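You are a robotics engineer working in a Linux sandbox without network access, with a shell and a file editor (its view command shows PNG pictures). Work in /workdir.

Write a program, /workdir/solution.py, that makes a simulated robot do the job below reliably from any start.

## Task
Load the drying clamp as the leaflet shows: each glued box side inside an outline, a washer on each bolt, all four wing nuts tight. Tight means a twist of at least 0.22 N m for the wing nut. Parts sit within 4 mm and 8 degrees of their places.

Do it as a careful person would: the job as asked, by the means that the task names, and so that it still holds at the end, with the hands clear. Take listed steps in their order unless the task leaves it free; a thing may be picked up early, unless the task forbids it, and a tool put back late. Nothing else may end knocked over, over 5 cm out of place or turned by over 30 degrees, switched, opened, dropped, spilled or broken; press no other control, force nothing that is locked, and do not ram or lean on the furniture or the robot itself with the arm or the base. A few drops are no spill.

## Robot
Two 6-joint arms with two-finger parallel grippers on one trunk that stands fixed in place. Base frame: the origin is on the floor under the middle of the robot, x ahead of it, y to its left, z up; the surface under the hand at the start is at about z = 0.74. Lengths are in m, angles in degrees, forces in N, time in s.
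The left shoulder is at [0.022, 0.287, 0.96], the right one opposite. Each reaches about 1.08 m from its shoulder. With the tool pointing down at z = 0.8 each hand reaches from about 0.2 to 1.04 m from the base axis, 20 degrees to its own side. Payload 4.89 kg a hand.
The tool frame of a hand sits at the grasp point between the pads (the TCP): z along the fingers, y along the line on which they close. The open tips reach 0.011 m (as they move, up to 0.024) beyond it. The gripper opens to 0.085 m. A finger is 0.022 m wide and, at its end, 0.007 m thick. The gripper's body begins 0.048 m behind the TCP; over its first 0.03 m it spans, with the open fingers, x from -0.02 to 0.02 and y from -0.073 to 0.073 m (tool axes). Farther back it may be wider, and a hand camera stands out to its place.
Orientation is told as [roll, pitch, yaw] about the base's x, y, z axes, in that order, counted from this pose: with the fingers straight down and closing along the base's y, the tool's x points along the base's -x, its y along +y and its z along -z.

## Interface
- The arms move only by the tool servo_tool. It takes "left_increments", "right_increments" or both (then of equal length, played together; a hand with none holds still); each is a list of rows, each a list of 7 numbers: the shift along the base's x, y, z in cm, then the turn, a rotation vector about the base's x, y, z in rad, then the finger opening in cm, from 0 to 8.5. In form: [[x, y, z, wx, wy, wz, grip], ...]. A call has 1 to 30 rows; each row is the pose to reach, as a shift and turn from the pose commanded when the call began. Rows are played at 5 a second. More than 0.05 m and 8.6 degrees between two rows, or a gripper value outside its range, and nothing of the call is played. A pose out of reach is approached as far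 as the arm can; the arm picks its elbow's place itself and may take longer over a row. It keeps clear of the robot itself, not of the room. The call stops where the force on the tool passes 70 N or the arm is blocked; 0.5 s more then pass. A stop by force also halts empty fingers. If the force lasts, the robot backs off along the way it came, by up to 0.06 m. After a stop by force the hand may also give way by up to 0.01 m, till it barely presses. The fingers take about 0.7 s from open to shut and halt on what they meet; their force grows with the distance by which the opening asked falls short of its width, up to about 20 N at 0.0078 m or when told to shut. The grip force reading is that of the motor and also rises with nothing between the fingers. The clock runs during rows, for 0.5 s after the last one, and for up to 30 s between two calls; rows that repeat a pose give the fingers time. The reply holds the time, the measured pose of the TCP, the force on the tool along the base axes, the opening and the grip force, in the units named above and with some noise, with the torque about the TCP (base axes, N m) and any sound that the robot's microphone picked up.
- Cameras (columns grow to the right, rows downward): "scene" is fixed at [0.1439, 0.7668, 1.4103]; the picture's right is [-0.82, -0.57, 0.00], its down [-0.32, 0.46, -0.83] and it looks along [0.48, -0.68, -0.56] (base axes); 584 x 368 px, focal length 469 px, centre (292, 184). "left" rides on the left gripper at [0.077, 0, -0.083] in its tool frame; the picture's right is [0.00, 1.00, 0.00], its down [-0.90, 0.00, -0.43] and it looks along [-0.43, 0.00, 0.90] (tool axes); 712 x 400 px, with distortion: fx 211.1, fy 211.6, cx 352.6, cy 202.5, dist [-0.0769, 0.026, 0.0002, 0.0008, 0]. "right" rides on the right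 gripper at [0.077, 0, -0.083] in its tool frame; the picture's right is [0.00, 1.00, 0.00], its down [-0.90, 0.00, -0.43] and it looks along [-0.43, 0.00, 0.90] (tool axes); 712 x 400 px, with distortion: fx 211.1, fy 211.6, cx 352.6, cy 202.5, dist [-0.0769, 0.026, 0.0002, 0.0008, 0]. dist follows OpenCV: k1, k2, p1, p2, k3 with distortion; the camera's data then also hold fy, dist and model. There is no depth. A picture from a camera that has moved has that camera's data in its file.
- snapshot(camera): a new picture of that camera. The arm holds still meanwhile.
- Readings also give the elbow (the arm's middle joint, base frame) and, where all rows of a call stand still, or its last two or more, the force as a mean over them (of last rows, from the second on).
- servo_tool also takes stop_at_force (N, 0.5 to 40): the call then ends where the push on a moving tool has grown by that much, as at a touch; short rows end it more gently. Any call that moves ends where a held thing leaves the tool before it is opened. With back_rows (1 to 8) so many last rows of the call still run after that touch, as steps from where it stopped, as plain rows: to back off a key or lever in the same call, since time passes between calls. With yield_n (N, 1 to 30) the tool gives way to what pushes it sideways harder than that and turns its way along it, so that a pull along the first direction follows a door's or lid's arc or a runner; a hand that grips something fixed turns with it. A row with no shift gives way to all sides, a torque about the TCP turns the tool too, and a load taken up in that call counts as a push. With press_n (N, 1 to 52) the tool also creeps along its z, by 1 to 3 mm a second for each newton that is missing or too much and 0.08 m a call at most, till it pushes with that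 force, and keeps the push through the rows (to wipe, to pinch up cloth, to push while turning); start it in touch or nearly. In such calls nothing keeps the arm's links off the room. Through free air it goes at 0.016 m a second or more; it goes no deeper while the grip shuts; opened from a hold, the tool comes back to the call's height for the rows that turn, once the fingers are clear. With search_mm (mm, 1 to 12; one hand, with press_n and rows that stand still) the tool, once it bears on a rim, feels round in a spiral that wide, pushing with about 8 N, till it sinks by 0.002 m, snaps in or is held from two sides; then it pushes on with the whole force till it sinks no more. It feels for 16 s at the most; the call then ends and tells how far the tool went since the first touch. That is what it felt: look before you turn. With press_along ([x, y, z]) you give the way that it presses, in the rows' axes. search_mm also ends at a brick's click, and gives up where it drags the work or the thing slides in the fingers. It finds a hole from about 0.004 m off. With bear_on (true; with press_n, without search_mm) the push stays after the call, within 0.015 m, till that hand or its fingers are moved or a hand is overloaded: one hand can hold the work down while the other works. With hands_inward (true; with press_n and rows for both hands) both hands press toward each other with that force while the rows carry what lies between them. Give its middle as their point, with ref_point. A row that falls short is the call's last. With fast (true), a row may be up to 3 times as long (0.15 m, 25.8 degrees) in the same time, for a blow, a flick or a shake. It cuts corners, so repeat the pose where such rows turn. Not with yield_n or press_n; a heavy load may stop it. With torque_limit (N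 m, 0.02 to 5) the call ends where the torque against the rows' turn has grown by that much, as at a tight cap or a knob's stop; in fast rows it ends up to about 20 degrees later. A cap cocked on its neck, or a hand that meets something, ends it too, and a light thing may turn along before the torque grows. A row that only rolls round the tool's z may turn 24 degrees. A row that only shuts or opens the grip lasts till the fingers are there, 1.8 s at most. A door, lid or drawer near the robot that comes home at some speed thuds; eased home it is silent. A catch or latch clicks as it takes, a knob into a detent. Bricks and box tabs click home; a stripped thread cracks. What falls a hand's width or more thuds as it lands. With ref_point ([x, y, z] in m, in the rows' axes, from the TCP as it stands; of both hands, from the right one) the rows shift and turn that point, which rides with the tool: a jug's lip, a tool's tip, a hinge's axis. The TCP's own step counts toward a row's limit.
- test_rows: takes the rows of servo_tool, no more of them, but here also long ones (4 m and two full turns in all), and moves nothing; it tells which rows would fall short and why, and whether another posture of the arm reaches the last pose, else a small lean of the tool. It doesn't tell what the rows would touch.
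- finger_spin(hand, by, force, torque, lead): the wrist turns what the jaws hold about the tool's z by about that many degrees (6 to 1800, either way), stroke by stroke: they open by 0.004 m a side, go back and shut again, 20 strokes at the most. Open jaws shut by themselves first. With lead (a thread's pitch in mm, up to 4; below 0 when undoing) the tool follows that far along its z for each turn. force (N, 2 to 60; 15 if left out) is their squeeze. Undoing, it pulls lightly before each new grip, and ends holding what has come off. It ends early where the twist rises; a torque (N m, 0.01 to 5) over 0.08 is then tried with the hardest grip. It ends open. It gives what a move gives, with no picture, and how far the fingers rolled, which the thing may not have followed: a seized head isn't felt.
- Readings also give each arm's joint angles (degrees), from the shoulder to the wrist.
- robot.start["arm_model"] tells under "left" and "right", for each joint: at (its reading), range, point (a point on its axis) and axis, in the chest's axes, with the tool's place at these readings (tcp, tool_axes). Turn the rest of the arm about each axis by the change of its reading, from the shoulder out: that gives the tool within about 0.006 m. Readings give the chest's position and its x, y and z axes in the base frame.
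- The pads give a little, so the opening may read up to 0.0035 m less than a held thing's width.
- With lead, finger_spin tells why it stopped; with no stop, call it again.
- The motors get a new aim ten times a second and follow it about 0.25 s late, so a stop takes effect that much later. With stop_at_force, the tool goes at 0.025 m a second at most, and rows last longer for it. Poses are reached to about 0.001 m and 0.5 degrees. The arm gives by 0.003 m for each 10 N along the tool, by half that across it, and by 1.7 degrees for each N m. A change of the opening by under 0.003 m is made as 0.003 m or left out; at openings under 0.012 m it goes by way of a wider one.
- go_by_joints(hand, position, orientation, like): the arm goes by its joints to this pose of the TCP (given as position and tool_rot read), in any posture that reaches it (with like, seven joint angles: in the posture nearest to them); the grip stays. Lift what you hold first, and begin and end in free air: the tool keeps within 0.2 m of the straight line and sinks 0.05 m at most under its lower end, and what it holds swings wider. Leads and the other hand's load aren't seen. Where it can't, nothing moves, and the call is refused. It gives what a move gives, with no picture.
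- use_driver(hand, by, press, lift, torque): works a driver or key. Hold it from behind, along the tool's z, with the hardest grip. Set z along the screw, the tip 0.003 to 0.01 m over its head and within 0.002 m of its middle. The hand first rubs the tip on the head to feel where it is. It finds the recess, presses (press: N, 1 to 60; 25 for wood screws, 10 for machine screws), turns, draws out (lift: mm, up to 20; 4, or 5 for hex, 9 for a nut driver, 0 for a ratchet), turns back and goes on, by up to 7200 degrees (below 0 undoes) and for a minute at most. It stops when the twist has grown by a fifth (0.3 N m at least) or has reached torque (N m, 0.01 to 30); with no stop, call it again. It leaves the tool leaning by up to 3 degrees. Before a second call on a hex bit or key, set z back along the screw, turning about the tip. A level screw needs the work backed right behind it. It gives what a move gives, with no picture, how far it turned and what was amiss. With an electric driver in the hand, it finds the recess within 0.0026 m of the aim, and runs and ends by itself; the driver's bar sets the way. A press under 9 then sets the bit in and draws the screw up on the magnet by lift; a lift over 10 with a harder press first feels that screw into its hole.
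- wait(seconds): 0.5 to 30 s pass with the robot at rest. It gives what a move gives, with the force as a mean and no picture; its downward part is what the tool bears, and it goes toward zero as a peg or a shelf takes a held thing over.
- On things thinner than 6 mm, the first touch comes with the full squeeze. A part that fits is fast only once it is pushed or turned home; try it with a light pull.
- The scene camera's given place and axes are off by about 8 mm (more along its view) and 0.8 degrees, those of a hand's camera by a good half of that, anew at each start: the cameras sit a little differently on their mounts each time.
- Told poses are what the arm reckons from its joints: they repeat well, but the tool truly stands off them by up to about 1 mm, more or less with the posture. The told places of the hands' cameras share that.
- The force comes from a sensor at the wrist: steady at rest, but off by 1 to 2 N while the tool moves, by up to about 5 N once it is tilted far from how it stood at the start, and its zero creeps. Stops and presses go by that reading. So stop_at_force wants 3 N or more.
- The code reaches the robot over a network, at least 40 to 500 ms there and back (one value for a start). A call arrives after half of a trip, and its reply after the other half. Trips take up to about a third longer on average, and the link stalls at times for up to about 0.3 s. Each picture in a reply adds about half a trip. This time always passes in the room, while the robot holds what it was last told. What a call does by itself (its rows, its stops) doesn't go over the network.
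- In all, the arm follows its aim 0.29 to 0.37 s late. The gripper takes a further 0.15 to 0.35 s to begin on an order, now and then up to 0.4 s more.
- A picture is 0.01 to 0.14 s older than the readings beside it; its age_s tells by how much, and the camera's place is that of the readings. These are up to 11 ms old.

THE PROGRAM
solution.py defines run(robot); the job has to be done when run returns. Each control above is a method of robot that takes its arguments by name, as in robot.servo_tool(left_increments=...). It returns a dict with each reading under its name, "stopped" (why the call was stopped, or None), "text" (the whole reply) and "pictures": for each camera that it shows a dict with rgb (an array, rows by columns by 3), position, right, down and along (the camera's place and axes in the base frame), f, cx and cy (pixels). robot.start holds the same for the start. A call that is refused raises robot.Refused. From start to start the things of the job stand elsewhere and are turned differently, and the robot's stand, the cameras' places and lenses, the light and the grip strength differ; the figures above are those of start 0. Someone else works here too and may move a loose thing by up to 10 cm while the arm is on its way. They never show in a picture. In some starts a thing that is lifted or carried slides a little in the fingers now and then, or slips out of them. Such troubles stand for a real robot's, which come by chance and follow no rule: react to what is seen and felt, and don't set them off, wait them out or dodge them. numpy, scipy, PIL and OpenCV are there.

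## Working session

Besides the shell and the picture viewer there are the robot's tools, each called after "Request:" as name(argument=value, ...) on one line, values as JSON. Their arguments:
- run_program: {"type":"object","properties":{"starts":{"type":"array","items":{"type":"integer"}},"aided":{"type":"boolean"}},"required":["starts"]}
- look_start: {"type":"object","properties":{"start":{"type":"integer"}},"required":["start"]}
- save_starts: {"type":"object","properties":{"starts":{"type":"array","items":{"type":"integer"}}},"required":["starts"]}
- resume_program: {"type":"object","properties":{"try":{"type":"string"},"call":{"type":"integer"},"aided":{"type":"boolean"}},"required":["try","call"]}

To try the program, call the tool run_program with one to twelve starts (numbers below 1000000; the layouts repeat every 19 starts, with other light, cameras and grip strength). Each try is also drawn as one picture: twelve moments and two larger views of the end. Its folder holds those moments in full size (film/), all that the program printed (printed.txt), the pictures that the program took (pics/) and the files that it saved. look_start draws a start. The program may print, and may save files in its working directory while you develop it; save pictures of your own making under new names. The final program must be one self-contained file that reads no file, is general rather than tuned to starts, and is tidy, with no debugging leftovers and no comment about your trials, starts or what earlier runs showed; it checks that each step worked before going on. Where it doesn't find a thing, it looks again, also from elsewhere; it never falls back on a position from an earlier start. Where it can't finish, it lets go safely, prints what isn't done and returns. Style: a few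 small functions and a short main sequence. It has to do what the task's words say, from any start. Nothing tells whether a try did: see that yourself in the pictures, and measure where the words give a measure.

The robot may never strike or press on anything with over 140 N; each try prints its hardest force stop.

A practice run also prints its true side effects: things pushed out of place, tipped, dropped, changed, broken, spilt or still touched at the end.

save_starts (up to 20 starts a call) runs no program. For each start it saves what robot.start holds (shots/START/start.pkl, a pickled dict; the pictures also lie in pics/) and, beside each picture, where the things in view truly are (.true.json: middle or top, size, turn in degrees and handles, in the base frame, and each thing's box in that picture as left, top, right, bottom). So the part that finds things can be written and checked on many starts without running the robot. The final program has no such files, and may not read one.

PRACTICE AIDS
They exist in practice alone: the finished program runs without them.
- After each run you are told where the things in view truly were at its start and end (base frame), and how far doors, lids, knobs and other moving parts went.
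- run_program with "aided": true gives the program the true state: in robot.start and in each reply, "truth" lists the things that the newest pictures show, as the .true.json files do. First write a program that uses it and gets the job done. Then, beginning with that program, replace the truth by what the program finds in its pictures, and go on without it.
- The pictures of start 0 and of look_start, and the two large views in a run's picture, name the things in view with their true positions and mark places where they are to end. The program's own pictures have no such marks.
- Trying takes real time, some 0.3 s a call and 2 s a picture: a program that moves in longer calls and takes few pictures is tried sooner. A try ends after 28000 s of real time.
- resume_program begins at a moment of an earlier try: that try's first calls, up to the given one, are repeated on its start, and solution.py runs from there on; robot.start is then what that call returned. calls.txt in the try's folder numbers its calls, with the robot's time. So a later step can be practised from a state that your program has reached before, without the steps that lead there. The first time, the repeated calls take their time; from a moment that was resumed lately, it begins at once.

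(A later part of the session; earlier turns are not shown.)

```bash
cd /workdir/dev; cat p1_head.py p2_arm.py p3_shapes.py
```

```text
"""Load the drying clamp: three layers of box sides and cauls, battens, washers and wing nuts.

Lengths are in metres and angles in radians; a pose is a 4 x 4 matrix in the robot's base frame.
"""
from collections import namedtuple
from copy import copy
from dataclasses import dataclass
from functools import lru_cache
from itertools import product

import cv2
import numpy as np
from scipy.ndimage import gaussian_filter1d, map_coordinates, maximum_filter1d
from scipy.optimize import least_squares
from scipy.spatial.transform import Rotation

DEG = np.pi / 180
TABLE = 0.740
TRANSIT = TABLE + 0.155  # a height of the TCP at which fingers and load pass over the bolts
DOWN = np.diag([-1.0, 1.0, -1.0, 1.0])  # the tool pointing straight down
FOREARM_BULK = 0.076  # how far the forearm's end stands out from its middle, with a margin
CAMERA_IN_TOOL = np.array([0.077, 0.0, -0.083])


class Failed(Exception):
    """The job can't go on; the message tells why."""


class Mishap(Failed):
    """A step went wrong in a way that a new look and a new try may mend."""


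# ---------------------------------------------------------------- poses

def shift(x=0.0, y=0.0, z=0.0):
    pose = np.eye(4)
    pose[:3, 3] = x, y, z
    return pose


def turn(x=0.0, y=0.0, z=0.0):
    pose = np.eye(4)
    pose[:3, :3] = Rotation.from_rotvec([x, y, z]).as_matrix()
    return pose


def nudge(six):
    return shift(*six[:3]) @ turn(*six[3:])


def level(x, y, z, yaw=0.0):
    return shift(x, y, z) @ turn(z=yaw)


def carry(pose, points):
    return np.asarray(points) @ pose[:3, :3].T + pose[:3, 3]


def heading(pose):
    return np.arctan2(pose[1, 0], pose[0, 0])


def slant(pose):
    """The angle by which a frame's z is off the vertical."""
    return np.arccos(min(1.0, abs(pose[2, 2])))


def rotation_between(a, b):
    return Rotation.from_matrix(b[:3, :3] @ a[:3, :3].T).as_rotvec()


def distance(a, b):
    return np.linalg.norm(a[:2, 3] - b[:2, 3])


def wrap(angle, period=2 * np.pi):
    return (angle + period / 2) % period - period / 2


def unit(vectors):
    return vectors / (np.linalg.norm(vectors, axis=-1, keepdims=True) + 1e-12)


def tip_reach(opening):
    """How far the finger tips stand beyond the TCP at this opening."""
    return np.sqrt(0.05715 ** 2 - (opening / 2 - 0.005) ** 2) - 0.0329


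# ---------------------------------------------------------------- moving an arm

Posture = namedtuple("Posture", "stretch pan roll room")


class Arm:
    """One arm with its gripper and hand camera."""

    def __init__(self, robot, side):
        self.robot, self.side = robot, side
        self.outward = 1 if side == "left" else -1
        self.mount = np.eye(4)  # the camera's true pose in its told frame
        self.clamp = None  # the clamp base's pose as this arm reckons it
        self.wall = np.inf  # how far out on this arm's side a wall stands
        self.held = None  # the part in the fingers, posed in the tool's frame
        self.taken_at = None  # the tool's pose when it took that part
        self.read(robot.start)
        self.aim = self.pose.copy()
        self.opening = min(self.width, 0.085)

    def read(self, reply):
        angles = reply[self.side + "_tool_rot"]
        self.pose = shift(*reply[self.side + "_position"])
        self.pose[:3, :3] = Rotation.from_euler("xyz", angles, degrees=True).as_matrix() @ DOWN[:3, :3]
        self.width = reply[self.side + "_width"]
        self.force = np.array(reply[self.side + "_ft_force"])
        self.torque = np.array(reply[self.side + "_ft_torque"])
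        return reply

    def posture(self, pose):
        """With the tool at this pose: the arm's stretch, its pan and last joint's angles, its room from the wall."""
        wrist = pose[:3, 3] - 0.242 * pose[:3, 2] - [0.06, 0.42 * self.outward, 0.96]
        pan = np.arctan2(wrist[1], wrist[0]) + self.outward * np.arcsin(min(1, 0.133 / np.hypot(*wrist[:2])))
        ahead, across = np.array([np.cos(pan), np.sin(pan), 0]), np.array([-np.sin(pan), np.cos(pan), 0])
        link = unit(np.cross(pose[:3, 2], across))
        wrist = wrist - 0.1 * link
        roll = np.arctan2(-link @ pose[:3, 1], -link @ pose[:3, 0])
        room = self.wall - 0.42 - self.outward * (wrist @ ahead) * ahead[1] - FOREARM_BULK
        return Posture(np.hypot(wrist @ ahead, wrist[2]), pan, roll, room)

    def reaches(self, pose):
        stretch, _, roll, room = self.posture(pose)
        return stretch < 0.81 and abs(roll) < 172 * DEG and room > 0

    def lean_and_yaw(self, pose):
        """An orientation as a lean and a yaw, the yaw counted as the wrist's range has it."""
        axis = np.cross([0, 0, -1], pose[:3, 2])
        lean = unit(axis) * np.arctan2(np.linalg.norm(axis), -pose[2, 2])
        _, pan, roll, _ = self.posture(pose)
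        yaw = heading(turn(*-lean) @ pose @ DOWN)
        return np.r_[lean[:2], pan + roll + wrap(yaw - pan - roll)]

    def play(self, poses, **options):
        """Sends poses as rows; returns why the call was stopped, or None."""
        rows = [[*(100 * (pose[:3, 3] - self.aim[:3, 3])), *rotation_between(self.aim, pose), 100 * self.opening]
                for pose in poses]
        try:
            reply = self.read(self.robot.servo_tool(**{self.side + "_increments": np.array(rows).tolist()}, **options))
        except self.robot.Refused as refusal:
            raise Mishap(f"a move of the {self.side} arm was refused: {refusal}") from refusal
        self.aim = poses[-1].copy()
        astray = (np.linalg.norm(self.pose[:3, 3] - self.aim[:3, 3]) > 0.0015
                  or np.linalg.norm(rotation_between(self.pose, self.aim)) > 0.5 * DEG)
        if astray or reply["stopped"] or "press_n" in options or "yield_n" in options:
            self.aim = self.pose.copy()
        return reply["stopped"]

    def go(self, goal, step=0.04, hold=0, **options):
        """Moves in a straight line; returns why it was stopped, or None."""
        start = np.r_[self.aim[:3, 3], self.lean_and_yaw(self.aim)]
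        way = np.r_[goal[:3, 3], self.lean_and_yaw(goal)] - start
        swing = np.linalg.norm(way[3:5]) + abs(way[5])
        count = int(max(np.linalg.norm(way[:3]) / step, swing / (8 * DEG))) + 1
        path = [start + way * k / count for k in range(1, count + 1)]
        path = [shift(*s[:3]) @ turn(s[3], s[4]) @ turn(z=s[5]) @ DOWN for s in path] + [goal] * hold
        for first in range(0, len(path), 21):
            stopped = self.play(path[first:first + 21], **options)
            if stopped:
                return stopped
        return None

    def move(self, goal, step=0.04, hold=0):
        """Moves through free air."""
        stopped = self.go(goal, step, hold)
        if stopped:
            raise Mishap(f"the {self.side} arm was stopped: {stopped}")

    def raised(self, pose):
        """The pose at the transit height or over it, drawn in toward the shoulder as far as the reach asks."""
        pose, pan = shift(z=max(0, TRANSIT - pose[2, 3])) @ pose, self.posture(pose).pan
        while self.posture(pose).stretch > 0.81 and pose[0, 3] > 0.5:
            pose = shift(-0.002 * np.cos(pan), -0.002 * np.sin(pan)) @ pose
        return pose

    def rise(self):
        """Goes up to the transit height, straight up as far as the arm reaches."""
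        lifts = np.arange(TRANSIT - self.aim[2, 3], 0.003, -0.005)
        straight = [lift for lift in lifts if self.posture(shift(z=lift) @ self.aim).stretch < 0.812]
        if straight:
            self.move(shift(z=straight[0]) @ self.aim, 0.016)
        if len(straight) < len(lifts):
            self.move(self.raised(self.aim))

    def travel(self, goal):
        """Goes up, and across to above the goal."""
        self.rise()
        self.move(self.raised(goal), hold=1)

    def park(self):
        self.travel(level(0.4, 0.42 * self.outward, 1.0) @ DOWN)

    def settle(self, goal):
        """Goes to a pose, and makes up for it where the readings show that it fell short."""
        self.move(goal, 0.015, hold=1)
        trace('settle', 0, distance(self.pose, goal) * 1e3, np.linalg.norm(rotation_between(self.pose, goal)) / DEG)
        if distance(self.pose, goal) > 0.0007:
            self.aim = self.pose.copy()
            self.play([goal] * 2)

    def grip(self, opening):
        self.opening = opening
        self.play([self.aim] * 4)

    def holds(self):
        """Whether the opening is that of the part taken."""
        return self.held is not None and abs(self.width - self.held.kind.width) < min(0.004, 0.6 * self.held.kind.width)

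    def lowest(self):
        """The height of the finger tips or, where that is lower, of the underside of what they hold."""
        tips = carry(self.pose, gripper_shape(round(1000 * self.width)).hull)[:, 2].min()
        return min(tips, (self.pose @ self.held.pose)[2, 3])

    def feel(self, goal, force=3.0, step=0.004):
        """Moves slowly until the goal or a touch; returns whether it touched."""
        stopped = self.go(goal, step, stop_at_force=force)
        if self.held and not self.holds():
            raise Mishap(f"the {self.held.kind.name} slipped out of the fingers")
        return stopped is not None

    def look(self):
        picture = self.robot.snapshot(camera=self.side)["pictures"][self.side]
        return View(picture, self.mount, self.pose, self.width, self.held)

    def within_reach(self, pose, pivot):
        """The pose, kept off the wall and swung back toward the shoulder about a point as far as the reach asks."""
        while self.posture(pose).room < 0.005:
            pose = shift(y=-0.005 * self.outward) @ pose
        pan = self.posture(pose).pan
        for angle in np.arange(0, 50, 2) * DEG:
            swung = shift(*pivot) @ turn(angle * np.sin(pan), -angle * np.cos(pan)) @ shift(*-pivot) @ pose
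            swung[2, 3] = max(swung[2, 3], pose[2, 3])
            if self.posture(swung).stretch < 0.8:
                break
        roll = self.posture(swung).roll
        return swung @ turn(z=roll - np.clip(roll, -168 * DEG, 168 * DEG))

    def look_at(self, point, yaw, height):
        """A picture with the point clear of the fingers; to see past a load, from higher up and farther back."""
        slope, height = (0.11, height + 0.1) if self.held else (-0.16, height)
        ahead = CAMERA_IN_TOOL[0] + slope * (height - CAMERA_IN_TOOL[2] - point[2])
        self.rise()
        self.move(self.within_reach(level(*point[:2], height, yaw) @ shift(ahead) @ DOWN, np.array(point)), hold=2)
        return self.look()


# ---------------------------------------------------------------- shapes

STEP, DARK_LINE, BRIGHT_LINE = 0, 1, -1


def rectangle(half_x, half_y, x=0.0, y=0.0):
    return np.array([[1, 1], [-1, 1], [-1, -1], [1, -1]]) * [half_x, half_y] + [x, y]


def circle(radius, x=0.0, y=0.0):
    angles = np.arange(16) * np.pi / 8
    return 1.01 * radius * np.c_[np.cos(angles), np.sin(angles)] + [x, y]


def edge_samples(start, end, face_a, face_b, spacing, look=STEP, rounded=False):
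    """Rows of: a point on the edge, its direction, the two faces' normals, its look, its roundness."""
    count = max(1, round(np.linalg.norm(end - start) / spacing))
    return [[*(start + (end - start) * (k + 0.5) / count), *unit(end - start), *face_a, *face_b, look, rounded]
            for k in range(count)]


class Prism:
    """A convex, anticlockwise outline drawn out from z = low to z = high, with lines or holes in its top face."""

    def __init__(self, outline, low, high, pose=np.eye(4), marks=()):
        outline = np.asarray(outline)
        sides = np.roll(outline, -1, 0) - outline
        normals = np.vstack([unit(np.c_[sides[:, 1], -sides[:, 0], 0 * sides[:, 0]]), [0, 0, 1], [0, 0, -1]])
        self.bottom, self.top = (carry(pose, np.c_[outline, np.full(len(outline), z)]) for z in (low, high))
        self.marks = [(carry(pose, np.c_[mark, np.full(len(mark), high)]), look) for mark, look in marks]
        self.normals = normals @ pose[:3, :3].T
        self.offsets = (self.normals * np.vstack([self.top, self.top[0], self.bottom[0]])).sum(1)

    def moved(self, pose):
        prism = copy(self)
        prism.bottom, prism.top = carry(pose, self.bottom), carry(pose, self.top)
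        prism.marks = [(carry(pose, corners), look) for corners, look in self.marks]
        prism.normals = self.normals @ pose[:3, :3].T
        prism.offsets = self.offsets + prism.normals @ pose[:3, 3]
        return prism

    def edges(self, spacing):
        rows, (*walls, up, down) = [], self.normals
        for k, wall in enumerate(walls):
            after = (k + 1) % len(walls)
            rows += edge_samples(self.top[k], self.top[after], wall, up, spacing)
            rows += edge_samples(self.bottom[k], self.bottom[after], wall, down, spacing)
            rows += edge_samples(self.bottom[k], self.top[k], wall, walls[k - 1], spacing,
                                 rounded=wall @ walls[k - 1] > 0.9)
        for corners, look in self.marks:
            for start, end in zip(corners, np.roll(corners, -1, 0)):
                rows += edge_samples(start, end, up, up, spacing, look)
        return rows

    def gap(self, points):
        """About how far points lie outside; below zero inside."""
        return (points @ self.normals.T - self.offsets).max(-1)

    def hides(self, eye, points, margin):
        """Which of the points the prism, grown by the margin, hides from the eye."""
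        rate = (points - eye) @ self.normals.T + 1e-12
        crossing = (self.offsets + margin - self.normals @ eye) / rate
        enter = np.where(rate < 0, crossing, 0).max(1)
        return enter < np.minimum(np.where(rate > 0, crossing, 1).min(1), 1)


class Shape:
    """A rigid thing made of prisms, with samples along its edges."""

    def __init__(self, prisms, spacing):
        self.prisms = prisms
        self.samples = np.array([row for prism in prisms for row in prism.edges(spacing)])
        self.points = self.samples[:, :3]
        self.hull = np.vstack([self.points] + [corners for prism in prisms for corners in (prism.bottom, prism.top)])

    def gap(self, points):
        return np.min([prism.gap(points) for prism in self.prisms], 0)

    def hides(self, eye, points, margin):
        return np.any([prism.hides(eye, points, margin) for prism in self.prisms], 0)

    def seen_from(self, eye):
        """The edge samples that an eye sees, both in the shape's own frame."""
        rays = unit(eye - self.points)
        a, b = ((rays * self.samples[:, k:k + 3]).sum(1) > 0 for k in (6, 9))
        samples = self.samples[np.where(self.samples[:, 13] > 0, a ^ b, a | b)]
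        return samples[~self.hides(eye, samples[:, :3], -0.0003)]


@lru_cache(None)
def gripper_shape(millimetres):
    """The gripper with its camera at an opening, in the tool's frame."""
    half, tip = millimetres / 2000, tip_reach(millimetres / 1000)
    sideways = turn(*np.full(3, 2 * np.pi / 3 / np.sqrt(3)))  # outlines in y and z, drawn out along x
    outlines = [
        ([(half, tip - 0.04), (half + 0.0075, tip - 0.04), (half + 0.0075, tip), (half, tip)], 0.011),
        ([(half + 0.004, tip - 0.05), (half + 0.017, tip - 0.05), (half + 0.013, tip - 0.022),
          (half + 0.004, tip - 0.015)], 0.011),
        ([(0.006, -0.085), (0.055 + half / 2.5, -0.085), (0.056 + half / 2.5, -0.055), (half + 0.030, tip - 0.046),
          (half + 0.002, tip - 0.037)], 0.020)]
    prisms = [Prism(outline, -width, width, turn(z=angle) @ sideways)
              for outline, width in outlines for angle in (0, np.pi)]
    body, camera = Prism(circle(0.04), -0.30, -0.062), Prism(rectangle(0.03, 0.016, 0.07), -0.13, -0.072)
    back_box = Prism([(-0.034, -0.077), (-0.051, -0.077), (-0.058, -0.097), (-0.058, -0.13), (-0.034, -0.13)],
                     -0.017, 0.017, turn(x=np.pi / 2))
    return Shape(prisms + [body, back_box, camera], 0.01)


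BASE_HEIGHT, BOLT_LENGTH = 0.014, 0.084
SIDE_HEIGHT, CAUL_HEIGHT, BATTEN_HEIGHT, WASHER_HEIGHT = 0.012, 0.006, 0.018, 0.002
BOLTS = rectangle(0.048, 0.051)
OUTLINES = [rectangle(0.026, 0.037, x) for x in (0.048, -0.048)]
WING = np.array([(6.7, 1.7), (16.2, 7.2), (19.4, 14.1), (18.0, 20.7), (12.0, 20.8), (5.4, 9.2)]) / 1000
LAID_DOWN = shift(0, 0.0141, 0.0075) @ turn(z=-np.pi / 2) @ turn(y=np.pi / 2)  # a nut's frame in a lying nut's
WING_TIPS = [(0.0194, 0, 0.0075), (-0.0194, 0, 0.0075)]  # of a lying nut


def nut_shape(pose):
    wings = [Prism(WING, -0.0018, 0.0018, pose @ turn(z=angle) @ turn(x=np.pi / 2)) for angle in (np.pi / 2, -np.pi / 2)]
    return Shape([Prism(circle(0.0077), 0, 0.010, pose, [(circle(0.004), STEP)])] + wings, 0.002)


# The base's frame lies in its top face. Every other frame lies in the underside, x the way that the fingers close.
BASE_SHAPE = Shape([Prism(rectangle(0.0897, 0.0697), -BASE_HEIGHT, 0, marks=[(line, BRIGHT_LINE) for line in OUTLINES])]
                   + [Prism(circle(0.0039, *bolt), 0, BOLT_LENGTH) for bolt in BOLTS], 0.007)
LEAFLET_SHAPE = Shape([Prism(rectangle(0.15, 0.235, 0.15), -0.03, 0, turn(y=-60 * DEG))], 0.015)
BOARD_SHAPE = Shape([Prism(rectangle(0.160, 0.140), 0, 0.006)], 0.015)
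SIDE_SHAPE = Shape([Prism(rectangle(0.024, 0.035), 0, SIDE_HEIGHT)], 0.004)
CAUL_SHAPE = Shape([Prism(rectangle(0.078, 0.064), 0, CAUL_HEIGHT, marks=[(line, DARK_LINE) for line in OUTLINES]
                          + [(circle(0.0047, *bolt), STEP) for bolt in BOLTS]),
                    Prism(rectangle(0.006, 0.030), CAUL_HEIGHT, 0.016)], 0.006)
BATTEN_SHAPE = Shape([Prism(rectangle(0.013, 0.066), 0, BATTEN_HEIGHT,
                            marks=[(circle(0.0047, 0, y), STEP) for y in (0.051, -0.051)])], 0.005)
WASHER_SHAPE = Shape([Prism(circle(0.012), 0, WASHER_HEIGHT, marks=[(circle(0.0042), STEP)])], 0.002)
RAIL_SHAPE = Shape([Prism(rectangle(0.004, 0.022), -0.008, 0)], 0.002)
NUT_SHAPE, LYING_NUT_SHAPE = nut_shape(np.eye(4)), nut_shape(LAID_DOWN)
```

```bash
cd /workdir/dev; cat p4_view.py p5_calib.py p6_find.py
```

```text
# ---------------------------------------------------------------- fitting shapes to pictures

class View:
    """A hand camera's picture, with the hand's pose and opening when it was taken."""

    def __init__(self, picture, mount, tool, opening, held):
        axes = np.column_stack([picture["right"], picture["down"], picture["along"]])
        self.told = shift(*picture["position"])
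        self.told[:3, :3] = Rotation.from_matrix(axes).as_matrix()
        self.camera, self.tool = self.told @ mount, tool
        self.screens = [(held.kind.shape, tool @ held.pose)] if held else []
        self.gripper = gripper_shape(round(1000 * min(opening, 0.085)))
        self.focal = np.array([picture["f"], picture.get("fy", picture["f"])])
        self.centre = np.array([picture["cx"], picture["cy"]])
        self.lens = picture.get("dist", np.zeros(5))
        self.rgb = np.asarray(picture["rgb"], np.float32)
        self.tones = self.rgb @ np.float32([[1 / 3, 1.5, 0.6], [1 / 3, -1.5, 0.6], [1 / 3, 0, -1.2]])

    def project(self, points, camera=None):
        local = carry(np.linalg.inv(self.camera if camera is None else camera), points)
        x, y = np.moveaxis(local[..., :2] / np.maximum(local[..., 2:], 1e-3), -1, 0)
        k1, k2, p1, p2, k3 = self.lens
        square = x * x + y * y
        radial = 1 + square * (k1 + square * (k2 + square * k3))
        return np.stack([x * radial + 2 * p1 * x * y + p2 * (square + 2 * x * x),
                         y * radial + 2 * p2 * x * y + p1 * (square + 2 * y * y)], -1) * self.focal + self.centre

    def shows(self, points):
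        """Which points are in the picture, not behind the fingers or what they hold."""
        pixels = self.project(points)
        inside = np.all((pixels > 4) & (pixels < np.array(self.rgb.shape[1::-1]) - 5), -1)
        inside &= unit(points - self.camera[:3, 3]) @ self.camera[:3, 2] > 0.45
        to_tool = np.linalg.inv(self.tool)
        eye, local = carry(to_tool, self.camera[:3, 3]), carry(to_tool, points[inside])
        inside[inside] = ~np.any([prism.hides(eye, local, 0.0008) for prism in self.gripper.prisms[:-1]], 0)
        for shape, pose in self.screens:
            to_shape = np.linalg.inv(pose)
            inside &= ~shape.hides(carry(to_shape, self.camera[:3, 3]), carry(to_shape, points), 0.001)
        return inside

    def colour(self, points):
        """The median colour at those of the points that show, or None."""
        pixels = self.project(points[self.shows(points)]).round().astype(int)
        return np.median(self.rgb[pixels[:, 1], pixels[:, 0]], 0) if len(pixels) else None


class Probe:
    """How strongly a picture shows each edge of a shape, at offsets across the edge's expected place."""

    def __init__(self, view, shape, pose, reach):
        samples = shape.seen_from(carry(np.linalg.inv(pose), view.camera[:3, 3]))
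        self.expected = len(samples)
        samples = samples[view.shows(carry(pose, samples[:, :3]))]
        self.view, self.points, look = view, samples[:, :3], samples[:, 12:13]
        self.pixels = view.project(carry(pose, self.points))
        along = unit(view.project(carry(pose, self.points + 1e-4 * samples[:, 3:6])) - self.pixels)
        self.across = along[:, ::-1] * [1, -1]
        self.slopes = np.stack([self.offsets(pose @ nudge(step)) / 1e-4 for step in 1e-4 * np.eye(6)], 1)

        self.reach, steps = reach, np.arange(-reach - 3, reach + 3.1, 0.5)
        grid = (self.pixels[:, None, None] + steps[:, None, None] * self.across[:, None, None]
                + np.array([-1.2, 0, 1.2])[:, None] * along[:, None, None])
        profile = np.stack([map_coordinates(view.tones[..., k], [grid[..., 1], grid[..., 0]], order=1, mode="nearest")
                            for k in range(3)], -1).mean(2)
        step = np.linalg.norm(gaussian_filter1d(profile, 1.5, axis=1, order=1), axis=2) * 2
        line = np.maximum(look * gaussian_filter1d(profile[..., 0], 2.0, axis=1, order=2), 0) * 8
        self.contrast = np.where(look == STEP, step, line)[:, 6:-6]
        floor = 3 + 0.04 * gaussian_filter1d(profile[..., 0], 4, axis=1)[:, 6:-6]
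        self.strength = self.contrast ** 2 / (self.contrast ** 2 + floor ** 2)
        self.strength *= (self.contrast / (maximum_filter1d(self.contrast, 7, axis=1) + 1e-6)) ** 2

    def offsets(self, pose, camera=None):
        return ((self.view.project(carry(pose, self.points), camera) - self.pixels) * self.across).sum(1)

    def peaks(self):
        """Each edge's offset in pixels, and how far it can be trusted."""
        rows, last = np.arange(len(self.points)), self.contrast.shape[1] - 1
        best = (self.contrast * np.exp(-np.linspace(-0.8, 0.8, last + 1) ** 2)).argmax(1).clip(1, last - 1)
        before, at, after = (self.contrast[rows, best + k] for k in (-1, 0, 1))
        fraction = 0.5 * (before - after) / np.minimum(before - 2 * at + after, -1e-6)
        return (best + fraction.clip(-1.5, 1.5)) / 2 - self.reach, self.strength[rows, best] * (abs(fraction) < 1.5)


@dataclass
class Fit:
    pose: np.ndarray
    support: float  # the share of the edges in view that the pictures bear out
    in_view: float  # the share of the shape's edges that are in view
    latest: float  # the support in the last picture alone


def departure(guess, pose):
    local = np.linalg.inv(guess) @ pose
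    return np.r_[local[:3, 3], Rotation.from_matrix(local[:3, :3]).as_rotvec()]


def search_pose(probes, pose, spread):
    """The pose near this one under which the probed edges are strongest, by ever closer random tries."""
    random = np.random.default_rng(0)
    slopes = np.vstack([probe.slopes for probe in probes])
    strength, reach = np.vstack([probe.strength for probe in probes]), probes[0].reach
    rows, tries = np.arange(len(slopes)), random.normal(size=(1500, 6)) * spread
    for blur in (3.0, 2.2, 1.5, 1.0, 0.7):
        columns = (2 * (tries @ slopes.T + reach)).round().astype(int).clip(0, 4 * reach)
        score = gaussian_filter1d(strength, blur, axis=1)[rows, columns].mean(1)
        best = tries[np.argsort(0.003 * ((tries / spread) ** 2).sum(1) - score)[:40]]
        pairs = random.integers(40, size=(3, 600))
        tries = np.vstack([best, best[pairs[0] // 2] + 0.6 * (best[pairs[1]] - best[pairs[2]])])
    return pose @ nudge(best[0])


def fit_shape(shape, guess, views, spread):
    """Fits a shape's pose to pictures; spread tells how far off the guess may be, in the shape's axes."""
    pose, spread = guess, np.asarray(spread)
    for reach in (14, 2, 2, 2):
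        probes = [Probe(view, shape, pose, reach) for view in views]
        if sum(len(probe.points) for probe in probes) < 12:
            return Fit(guess, 0.0, 0.0, 0.0)
        if reach > 2:
            pose = search_pose(probes, pose, spread)
            continue
        offsets, trust = np.hstack([probe.peaks() for probe in probes])
        slopes, change = np.vstack([probe.slopes for probe in probes]), np.zeros(6)
        for _ in range(5):
            weights = 2 * trust / (1 + ((offsets - slopes @ change) / 0.5) ** 2)
            change = np.linalg.solve(slopes.T * weights @ slopes + np.diag(spread ** -2.0),
                                     slopes.T @ (weights * offsets) - departure(guess, pose) / spread ** 2)
        pose = pose @ nudge(change)
    support = trust * np.exp(-(offsets - slopes @ change) ** 2 / 1.5)
    latest = support[len(support) - len(probes[-1].points):]
    return Fit(pose, support.mean(), len(support) / sum(probe.expected for probe in probes), latest.sum() / max(1, len(latest)))


def fit_mount(views, guesses, top):
    """The camera's true place on its mount and the base's pose, from pictures of the base and its felt top."""
    base = level(*np.median([guess[:2, 3] for guess in guesses], 0), top, heading(guesses[0]))
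    guesses = [guess @ turn(z=np.pi * (guess[:3, 0] @ base[:3, 0] < 0)) for guess in guesses]
    probes = [Probe(view, BASE_SHAPE, guess, 2) for view, guess in zip(views, guesses)]
    peaks = [probe.peaks() for probe in probes]

    def misfit(x):
        pose, mount = base @ nudge(x[6:]), nudge(x[:6])
        return np.hstack([(probe.offsets(pose, probe.view.told @ mount) - offsets) * np.sqrt(trust)
                          for probe, (offsets, trust) in zip(probes, peaks)])

    x = np.zeros(12)
    for scale in (10, 1, 0.5, 0.3, 0.3, 0.3):
        weights = 1 / np.sqrt(1 + (misfit(x) / scale) ** 2)
        x = least_squares(lambda x: np.r_[weights * misfit(x), x[8] / 1e-5, x[9:11] / 0.001], x, x_scale=1e-3).x
    return nudge(x[:6]), base @ nudge(x[6:])


# ---------------------------------------------------------------- finding parts

class Plan:
    """Pictures laid out on level planes, as maps of how strong the edges of each of eight directions are."""

    def __init__(self, views, corner, far_corner, cell, taken):
        self.views, self.cell, self.layers = views, cell, {}
        self.border = int(0.22 / cell)
        self.grid = np.stack(np.meshgrid(*(np.arange(a, b, cell) for a, b in zip(corner, far_corner)), [TABLE + 0.015],
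                                         indexing="ij"), -1)[:, :, 0]
        self.free = np.all([np.ones(self.grid.shape[:2])] + [~part.covers(self.grid, 0.004) for part in taken], 0)
        self.weights = []
        for view in views:
            rays = view.camera[:3, 3] - self.grid[::4, ::4]
            shown = view.shows(self.grid[::4, ::4].reshape(-1, 3)).reshape(rays.shape[:2])
            weight = cv2.erode(np.uint8(shown), np.ones((3, 3))) * (rays[..., 2] / (rays ** 2).sum(-1)) ** 2
            self.weights.append(cv2.resize(np.float32(weight), self.grid.shape[1::-1]))

    def layer(self, z):
        z = round(z / 0.003)
        if z not in self.layers:
            total = 0
            for view, weight in zip(self.views, self.weights):
                pixels = np.float32(view.project(np.dstack([self.grid[..., :2], np.full(weight.shape, 0.003 * z)])))
                total = total + weight * edge_maps(cv2.remap(view.tones, pixels, None, cv2.INTER_LINEAR))
            self.layers[z] = np.pad(total * self.free / (sum(self.weights) + 1), [(0, 0)] + 2 * [(self.border, self.border)])
        return self.layers[z]

    def match(self, shape, rest, yaws, count):
        """The places where the shape's upper edges fit best, resting so and turned by one of the yaws."""
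        samples = shape.seen_from(carry(np.linalg.inv(rest), rest[:3, 3] + [0, 0, 0.5]))
        rows, columns = self.grid.shape[:2]
        scores = np.zeros((len(yaws), rows, columns), np.float32)
        for score, yaw in zip(scores, yaws):
            pose = turn(z=yaw) @ rest
            points, ways = carry(pose, samples[:, :3]), samples[:, 3:6] @ pose[:3, :3].T
            directions = (np.arctan2(ways[:, 1], ways[:, 0]) / np.pi * 8).round().astype(int) % 8
            for direction in set(directions):
                total, group = np.zeros_like(score), points[directions == direction]
                for (i, j), z in zip((group[:, :2] / self.cell).round().astype(int) + self.border, group[:, 2]):
                    total += self.layer(z)[direction, i:i + rows, j:j + columns]
                score += np.sqrt(np.maximum(total, 0) * len(group))
        best = scores.max(0) / len(samples)
        likely = (best > 0.2) & self.free
        if np.ptp(shape.points, axis=0).max() < 0.05:  # unlike a straight rim, a small part has edges of all directions
            edges = self.layer(points[:, 2].mean())[:, self.border:-self.border, self.border:-self.border]
            best *= np.min([cv2.GaussianBlur(np.maximum(map_, 0), None, 0.008 / self.cell) for map_ in edges], 0) ** 0.3
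        i, j = np.nonzero((best == cv2.dilate(best, np.ones((11, 11)))) & likely)
        peaks = sorted(zip(best[i, j], i, j), reverse=True)[:count]
        return [(score, level(*self.grid[i, j, :2], 0, yaws[scores[:, i, j].argmax()]) @ rest) for score, i, j in peaks]


def edge_maps(tones):
    """For eight directions, how clearly a sharp edge runs that way at or beside each pixel."""
    fine, coarse = (cv2.GaussianBlur(tones, None, blur) for blur in (0.7, 2.5))
    dx, dy, wide_dx, wide_dy = (cv2.Sobel(image, -1, *order) / 8 for image in (fine, coarse) for order in ((0, 1), (1, 0)))
    sharp = np.maximum(1 - np.sqrt((wide_dx ** 2 + wide_dy ** 2).sum(2) / ((dx ** 2 + dy ** 2).sum(2) + 1e-3)), 0) ** 2
    xx, xy, yy = (cv2.GaussianBlur((a * b).sum(2) * sharp, None, 0.7) for a, b in ((dx, dx), (dx, dy), (dy, dy)))
    floor = xx + yy + (1.0 + 0.012 * coarse[..., 0]) ** 2
    maps = []
    for angle in np.arange(8) * np.pi / 4:
        agreement = np.maximum((yy - xx) * np.float32(np.cos(angle)) - xy * np.float32(2 * np.sin(angle)), 0) / floor
        maps.append(agreement ** 2)
    maps = np.array(maps)
    return maps - 0.5 * np.roll(maps, 4, 0)


@dataclass(eq=False)
class Kind:
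    """A kind of thing: how it is told in pictures, and how it is held."""
    name: str
    shape: Shape
    support: float = 0.0  # the least support with which a fit counts as found
    yaws: int = 1  # how many yaws in a half turn the search tries
    cell: float = 0.002  # the grain of the search
    width: float = 0.0  # between the pads
    tips: float = 0.0  # the finger tips' height above the underside
    shifts: tuple = (0,)  # millimetres by which the grip may lie off the middle
    pitches: tuple = (0, 6, -6, 12, -12, 18, -18, 25, -25)
    rolls: tuple = (0, 3, -3, 6, -6)
    brown: bool = False
    sink: float = 0.0  # how much deeper the finger tips feel their way, where there is little to hold

    def rests(self, floor, tilts):
        """The poses in which it may rest on a surface or, with tilts, lean from it against something."""
        if tilts:
            leans = [turn(z=way) @ turn(x=tilt * DEG) @ turn(z=-way) for tilt in tilts for way in np.arange(8) * np.pi / 4]
            return [shift(z=floor - carry(lean, self.shape.hull)[:, 2].min()) @ lean for lean in leans]
        if self is WASHER:
            return [shift(z=floor + 0.008), shift(z=floor)]
        if self is LYING_NUT:
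            return [turn(z=yaw) @ rest for yaw in (0, np.pi)
                    for rest in (shift(z=floor), shift(z=floor - 0.003) @ turn(x=27 * DEG))]
        return [shift(z=floor + (BASE_HEIGHT if self.name == BASE.name else 0))]

    def spread(self):
        """How far a searched pose may be off."""
        return np.array([0.002, 0.002, 0.002, *{NUT: [0.08] * 3, LYING_NUT: [0.12] * 3, WASHER: [0.03, 0.03, 1e-4],
                                                BOARD: [0.002, 0.002, 0.02]}.get(self, [0.06, 0.06, 0.04])])


BASE = Kind("clamp base", BASE_SHAPE, 0.38, 60, 0.002)
LEAFLET = Kind("leaflet", LEAFLET_SHAPE)
BOARD = Kind("board", BOARD_SHAPE, 0.42, 90, 0.003)
CAUL = Kind("caul", CAUL_SHAPE, 0.5, 60, 0.002, 0.012, 0.008, (0, 10, -10), sink=0.003)
SIDE = Kind("box side", SIDE_SHAPE, 0.55, 24, 0.0016, 0.048, 0.002, (0, 10, -10, 20, -20), brown=True)
BATTEN = Kind("batten", BATTEN_SHAPE, 0.58, 60, 0.0016, 0.026, 0.004, (0, 12, -12, 24, -24),
              rolls=(0, 3, -3, 6, -6, 10, -10, 14, -14), brown=True)
WASHER = Kind("washer", WASHER_SHAPE, 0.52, 1, 0.0012, 0.024, -0.001, rolls=(0,), sink=0.002)
NUT = Kind("wing nut", NUT_SHAPE, 0.42, 12, 0.0012, 0.004, 0.0105, pitches=(0, 14, -14, 26, -26))
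LYING_NUT = Kind("wing nut", LYING_NUT_SHAPE, 0.42, 12, 0.0012, 0.0388, 0.003, (0, 3, -3, 6, -6),
                 (0, 5, -5, 14, -14, 20, -20, 27, -27, 35, -35))


@dataclass(eq=False)
class Part:
    kind: Kind
    pose: np.ndarray
    support: float = 1.0

    def middle(self):
        return carry(self.pose, self.kind.shape.points.mean(0))

    def top(self):
        return self.pose[2, 3] + self.kind.shape.prisms[0].top[0, 2]

    def covers(self, points, margin=0.0):
        """Whether points lie over or under the part."""
        local = (points - self.middle())[..., :2] @ self.pose[:2, :2]
        return np.all(abs(local) < np.ptp(self.kind.shape.points[:, :2], axis=0) / 2 + margin, -1)


def looks_right(part, views):
    """Card and wood have to be brown: a printed outline has their shape, but not their colour."""
    if not part.kind.brown:
        return True
    top = part.kind.shape.prisms[0].top
    colours = [view.colour(carry(part.pose, 0.4 * top + 0.6 * top.mean(0))) for view in views]
    colours = [colour[0] / (colour[2] + 1) for colour in colours if colour is not None]
    return bool(colours) and np.median(colours) > 1.5


def guesses(plan, kind, rests):
    """The likeliest poses of a kind of part, up to three at each spot."""
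    yaws = np.arange(kind.yaws) * np.pi / kind.yaws
    matches = [match for rest in rests for match in plan.match(kind.shape, rest, yaws, 20)]
    parts = []
    for _, pose in sorted(matches, key=lambda match: -match[0]):
        guess = Part(kind, pose)
        near = sum(np.linalg.norm(guess.middle() - part.middle()) < 0.015 for part in parts)
        if near < 3 and looks_right(guess, plan.views):
            parts.append(guess)
    return parts[:30]


def detect(kinds, views, low, high, floors, taken=(), tilts=()):
    """The parts of these kinds that the pictures show between two corners, the clearest first."""
    plan, fits, found = Plan(views, low, high, kinds[0].cell, taken), [], []
    for kind in kinds:
        for guess in guesses(plan, kind, [rest for floor in floors for rest in kind.rests(floor, tilts)]):
            fit = fit_shape(kind.shape, guess.pose, views, kind.spread())
            if fit.support > kind.support and fit.in_view > 0.6 / len(views):
                fits.append(Part(kind, fit.pose, fit.support))
    for part in sorted(fits, key=lambda part: -part.support):
        if not any(other.covers(part.middle(), 0.008) for other in found):
            found.append(part)
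    return found
```

```bash
cd /workdir/dev; cat p7_scene.py; cat pa_main.py
```

```text
# ---------------------------------------------------------------- keeping track of the table

ANY_NUT = (NUT, LYING_NUT)
PARTS_LIST = {(CAUL,): 3, (BATTEN,): 2, (SIDE,): 6, (WASHER,): 4, ANY_NUT: 4}
SURVEY_SPOTS = [(-0.24, 0.30), (-0.15, 0.16), (-0.06, 0.34), (0.03, 0.18), (0.12, 0.32)]  # from the clamp, outward
ON_TABLE = np.array([0.002, 0.002, 1e-5, 1e-5, 1e-5, 0.02])  # how far the clamp's pose may be off
TABLE_AS_SEEN = TABLE + np.arange(-0.016, 0.017, 0.008)  # the heights at which a camera may show it before it is measured
CALIBRATION_VIEWS = [(-135, 0.05), (-45, -0.05), (45, 0.05), (135, -0.05)]  # yaw, and how far the base is off centre


class Job:
    """The two arms and what is known of the things on the table."""

    def __init__(self, robot):
        self.arms = [Arm(robot, "left"), Arm(robot, "right")]
        self.leaflet, self.boards, self.loose = None, [], []
        self.stack = []  # the parts loaded so far, posed in the base's frame
        self.nuts = {}  # likewise the nuts that are known to be on their bolts, by the bolt's number
        self.misses = []  # the tool's poses at which a pick has failed
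        self.surveys = 0
        self.busy, self.wanted = self.arms[0], None  # the arm at work, and the kinds of part it went for last

    def take_turn(self, arm):
        """Gets the other arm out of the way."""
        for other in self.arms:
            if other is not arm and (other.pose[0, 3] > 0.41 or other.pose[1, 3] * other.outward < 0.4):
                other.park()
        self.busy = arm
        return arm

    def nearer_arm(self, point):
        return self.arms[int(point[1] < self.arms[0].clamp[1, 3] - 0.03)]

    def table(self, arm):
        """The table's height as the arm's camera sees it."""
        return arm.clamp[2, 3] - BASE_HEIGHT

    def loaded(self):
        return self.stack + list(self.nuts.values())

    def lacks(self, kinds):
        """Whether a part of these kinds is not accounted for."""
        return sum(part.kind in kinds for part in self.loose + self.loaded()) < PARTS_LIST[kinds]

    def clamp_kind(self):
        """The base with all that is loaded on it, as one thing."""
        prisms = [prism.moved(part.pose) for part in self.loaded() for prism in part.kind.shape.prisms]
        return Kind(BASE.name, Shape(BASE_SHAPE.prisms + prisms, 0.007), 0.33, 60, 0.002)

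    def obstacles(self, arm):
        loaded = [Part(part.kind, arm.clamp @ part.pose) for part in self.loaded()]
        return [self.leaflet, Part(BASE, arm.clamp)] + self.boards + self.loose + loaded


def find_clamp(job, arm):
    """The clamp's rough pose, from high above."""
    kind = job.clamp_kind()
    for x, y in ((0.72, -0.03), (0.60, 0.08), (0.82, -0.12), (0.82, 0.10), (0.58, -0.15)):
        view = arm.look_at([x, y, TABLE], 0, 1.0)
        found = detect([kind], [view], (x - 0.2, y - 0.25), (x + 0.2, y + 0.25), TABLE_AS_SEEN)
        if found:
            return found[0].pose
    raise Mishap("the clamp's base was not found")


def circle_clamp(arm, pose):
    """Pictures of the clamp from four sides."""
    pan = arm.posture(level(*pose[:3, 3]) @ DOWN).pan
    return [arm.look_at(carry(level(*pose[:3, 3], pan + yaw * DEG), [0, aside, 0]), pan + yaw * DEG, TRANSIT)
            for yaw, aside in CALIBRATION_VIEWS]


def touch_base(arm, pose):
    """The height of the base's top, felt with shut fingers."""
    pan = arm.posture(level(*pose[:3, 3]) @ DOWN).pan
    tool = level(*pose[:2, 3], TABLE + BASE_HEIGHT + tip_reach(0), pan + wrap(heading(pose) - pan, np.pi / 2)) @ DOWN
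    arm.opening = 0.0
    arm.travel(tool)
    touched = arm.feel(shift(z=0.008) @ tool, 6) or arm.feel(shift(z=-0.008) @ tool, step=0.002)
    top = arm.pose[2, 3] - tip_reach(0)
    arm.rise()
    arm.opening = 0.085
    if not touched or top > TABLE + BASE_HEIGHT + 0.007:
        raise Mishap("the clamp's base was not felt where it was seen")
    return top


def calibrate(job, arm):
    """Measures the base and, by it, how the arm's camera sits on its mount."""
    rough = find_clamp(job, job.take_turn(arm))
    views, guesses = [], []
    for view in circle_clamp(arm, rough):
        found = detect([BASE], [view], rough[:2, 3] - 0.13, rough[:2, 3] + 0.13, TABLE_AS_SEEN)
        if found:
            views.append(view)
            guesses.append(found[0].pose)
    if len(views) < 3:
        raise Mishap("the clamp's base was not seen from enough sides")
    top = touch_base(arm, fit_mount(views, guesses, TABLE + BASE_HEIGHT)[1])
    mount, base = fit_mount(views, guesses, top)
    for view in views:
        view.camera = view.told @ mount
    if fit_shape(BASE_SHAPE, base, views, ON_TABLE / 4).support < 0.45:
        raise Mishap("the pictures of the clamp's base disagree")
    other = job.arms[0].clamp
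    arm.mount, arm.clamp = mount, base @ turn(z=np.pi * (other is not None and other[:3, 0] @ base[:3, 0] < 0))
    note('calibrated', arm.side, six(departure(np.eye(4), mount)), arm.clamp[:3, 3], heading(arm.clamp) / DEG, len(views))


def relocate_clamp(job, arm):
    """Measures the clamp anew after it has been moved."""
    rough = find_clamp(job, arm)
    rough = level(*rough[:2, 3], arm.clamp[2, 3], heading(arm.clamp) + wrap(heading(rough) - heading(arm.clamp), np.pi))
    fit = fit_shape(job.clamp_kind().shape, rough, circle_clamp(arm, rough), 2 * ON_TABLE)
    note('relocated', fit.support, six(departure(arm.clamp, fit.pose)))
    if fit.support < 0.33:
        raise Mishap("the clamp was not seen clearly")
    change = fit.pose @ np.linalg.inv(arm.clamp)
    for each in [each for each in job.arms if distance(each.clamp, arm.clamp) < 0.007]:
        each.clamp = change @ each.clamp


def clamp_has_moved(job, arm, view, tolerance=0.0018):
    """Whether a picture shows the clamp elsewhere than it was; if so, it is measured anew."""
    fit = fit_shape(job.clamp_kind().shape, arm.clamp, [view], ON_TABLE)
    note('clamp', fit.support, fit.in_view, six(departure(arm.clamp, fit.pose))[:2], six(departure(arm.clamp, fit.pose))[5])
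    change = np.linalg.norm(carry(fit.pose, BASE_SHAPE.points) - carry(arm.clamp, BASE_SHAPE.points), axis=1).max()
    moved = (fit.in_view > 0.08 and fit.support < 0.25) or change * fit.in_view > tolerance
    if moved:
        relocate_clamp(job, arm)
    return moved


def rail_direction(washer, views):
    """The washer's pose, turned so that the fingers close across the rail under it."""
    poses = [washer @ turn(z=angle) for angle in np.arange(0, 180, 7.5) * DEG]
    return max(poses, key=lambda pose: sum(Probe(view, RAIL_SHAPE, pose, 2).peaks()[1].sum() for view in views))


def pale_begins(views, start, end, across):
    """The point on the way from start to end at which the table gives way to something pale."""
    points, tones = np.linspace(start, end, 80), []
    for point in points:
        colours = [view.colour(np.linspace(point - across, point + across, 40)) for view in views]
        tones.append(np.median([colour.min() for colour in colours if colour is not None] or tones[-1:] or 0))
    return points[gaussian_filter1d(tones, 1.5, order=1).argmax()]


def survey(job, arm, sorts=tuple(PARTS_LIST), heights=(0, 0.006)):
    """Looks over an arm's half of the table for these sorts of part; each time from slightly other spots."""
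    job.take_turn(arm).opening = 0.085
    job.surveys += 1
    aside = 0.04 * np.array([np.cos(2.4 * job.surveys), np.sin(2.4 * job.surveys), 0])
    centre, table = arm.clamp[:3, 3] - [0, 0, BASE_HEIGHT], job.table(arm)
    views = [arm.look_at(centre + aside + [x, y * arm.outward, 0], 0, TRANSIT + 0.02) for x, y in SURVEY_SPOTS]
    if job.leaflet is None:
        job.leaflet = Part(LEAFLET, shift(*pale_begins(views, centre + [0.06, 0, 0], centre + [0.3, 0, 0], [0, 0.1, 0])))
    if arm.side == "right" and arm.wall == np.inf:
        arm.wall = -pale_begins(views, centre - [0, 0.44, 0], centre - [0, 0.76, 0], [0.25, 0, 0])[1]
        note('wall', arm.wall, job.leaflet.pose[:3, 3])
    for view in views:
        view.screens.append((LEAFLET_SHAPE, job.leaflet.pose))
    low, high = np.sort(centre[:2] + np.array([[-0.38, -0.08], [0.30, 0.58]]) * [1, arm.outward], 0)
    if not any(job.nearer_arm(board.middle()) is arm for board in job.boards):
        job.boards += detect([BOARD], views, low, high, [table], [Part(BASE, arm.clamp)])[:1]
    for kinds in sorts:
        job.loose = [part for part in job.loose if part.kind not in kinds or job.nearer_arm(part.middle()) is not arm]
        taken = job.loose + [Part(BASE, arm.clamp), job.leaflet]
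        for part in detect(kinds, views, low, high, table + np.array(heights), taken):
            if part.kind is WASHER:
                part.pose = rail_direction(part.pose, views)
            job.loose.append(part)
            note('found', part.kind.name, part.pose[:3, 3], round(heading(part.pose) / DEG), round(slant(part.pose) / DEG), part.support, part.kind is LYING_NUT)


def look_on_clamp(job, arm, kinds):
    """Looks for a part that has come to lie on the clamp, or to lean against it, without being counted as loaded."""
    views, centre = circle_clamp(job.take_turn(arm), arm.clamp), arm.clamp[:2, 3]
    floors = [-BASE_HEIGHT] + sorted({0.0} | {round(part.top(), 3) for part in job.stack})[-3:]
    for heights, tilts in ((floors + [BOLT_LENGTH], ()), (floors, (12, 24, 36, 48))):
        found = detect(kinds, views, centre - 0.19, centre + 0.19, arm.clamp[2, 3] + np.array(heights), job.loose, tilts)
        for part in found:
            middle = carry(np.linalg.inv(arm.clamp), part.middle())
            known = [other.middle() for other in job.stack if other.kind is part.kind]
            if kinds is ANY_NUT:
                known = [[*bolt, middle[2]] for bolt in BOLTS]
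            note('on clamp', part.kind.name, middle * 1e3, slant(part.pose) / DEG, part.support, len(tilts))
            clear = part.support > part.kind.support + 0.1 * bool(tilts) and not job.leaflet.covers(part.middle())
            if clear and all(np.linalg.norm(middle - point) > 0.009 for point in known):
                job.loose.append(part)
                return


def look_for_missing(job):
    """Finds the parts that an arm went for last, looking farther afield as long as one is missing."""
    arm, other = sorted(job.arms, key=lambda arm: arm is not job.busy)
    heights = np.arange(0, 0.025, 0.006)  # it may lie on other parts now
    survey(job, arm, [job.wanted], heights)
    if job.lacks(job.wanted):
        look_on_clamp(job, arm, job.wanted)
    if job.lacks(job.wanted):
        survey(job, other, [job.wanted], heights)


# ---------------------------------------------------------------- the job

CROSSWISE = (0, 2, 1, 3)  # the bolts' numbers


def leaflet(clamp):
    """The parts in the leaflet's order, each with the poses in the base's frame at which it lies right."""
    far_first = sorted(BOLTS, key=lambda bolt: -carry(clamp, [*bolt, 0]) @ [1, 0.5, 0])
    steps, z = [], 0.0
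    for kind in (SIDE, CAUL, SIDE, CAUL, SIDE, CAUL, BATTEN, WASHER):
        spots = {CAUL: [(0, 0)], WASHER: far_first}.get(kind, [(0.048, 0), (-0.048, 0)])
        yaws = np.arange(0, 360, 10 if kind is WASHER else 180) * DEG
        steps += [(kind, [level(*spot, z, yaw) for yaw in yaws]) for spot in spots]
        z += kind.shape.prisms[0].top[0, 2]
    return steps


def clear_hand(arm):
    """Returns what the hand still holds to where it was taken, unless that is stuck, and gets the hand clear."""
    if arm.holds() and not arm.feel(shift(z=0.02) @ arm.aim, 9):
        set_down(arm, arm.taken_at)
    let_go(arm)


def attempt(job, step, *arguments):
    """Does a step; after a mishap it clears the hand, looks round and tries again."""
    for tries in range(8):
        try:
            if tries:
                clear_hand(job.busy)
                if job.wanted and (job.lacks(job.wanted) or tries > 1):
                    look_for_missing(job)
            return step(job, *arguments)
        except Mishap as mishap:
            print(f"Mishap: {mishap}.")
            reason = mishap
    raise Failed(reason)


def tighten_all(job):
    """Goes round the nuts till all four are tight together: tightening one can ease another."""
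    in_a_row = 0
    for bolt in 7 * CROSSWISE:
        in_a_row = in_a_row + 1 if attempt(job, tighten, bolt, make_tight) else 1
        if in_a_row == len(CROSSWISE):
            return
    raise Failed("the wing nuts don't stay tight")


def load_clamp(job):
    for step in (calibrate, survey):
        for arm in job.arms:
            attempt(job, step, arm)
    save(job)
    rest(job)


def rest(job):
    for kind, places in leaflet(job.arms[0].clamp)[len(job.stack):]:
        attempt(job, load, kind, places)
        save(job)
    for bolt in CROSSWISE:
        if bolt in job.nuts: continue
        attempt(job, run_nut_down, bolt)
        save(job)
    for bolt in CROSSWISE:
        attempt(job, tighten, bolt, make_snug)
    save(job)
    tighten_all(job)
    save(job)
    for bolt in CROSSWISE:
        attempt(job, check_seat, bolt)


def run(robot):
    job = Job(robot)
    try:
        load_clamp(job)
        print("The clamp is loaded and its four wing nuts are tight.")
    except Failed as failure:
        print(f"Not done, as {failure}: {len(job.stack)} of 15 parts are loaded, {len(job.nuts)} of 4 wing nuts are on,"
              " and these aren't known to be tight.")
    for arm in job.arms:
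        for ending in (clear_hand, Arm.park):
            try:
                ending(arm)
            except Mishap as mishap:
                print(f"Mishap: {mishap}.")
```

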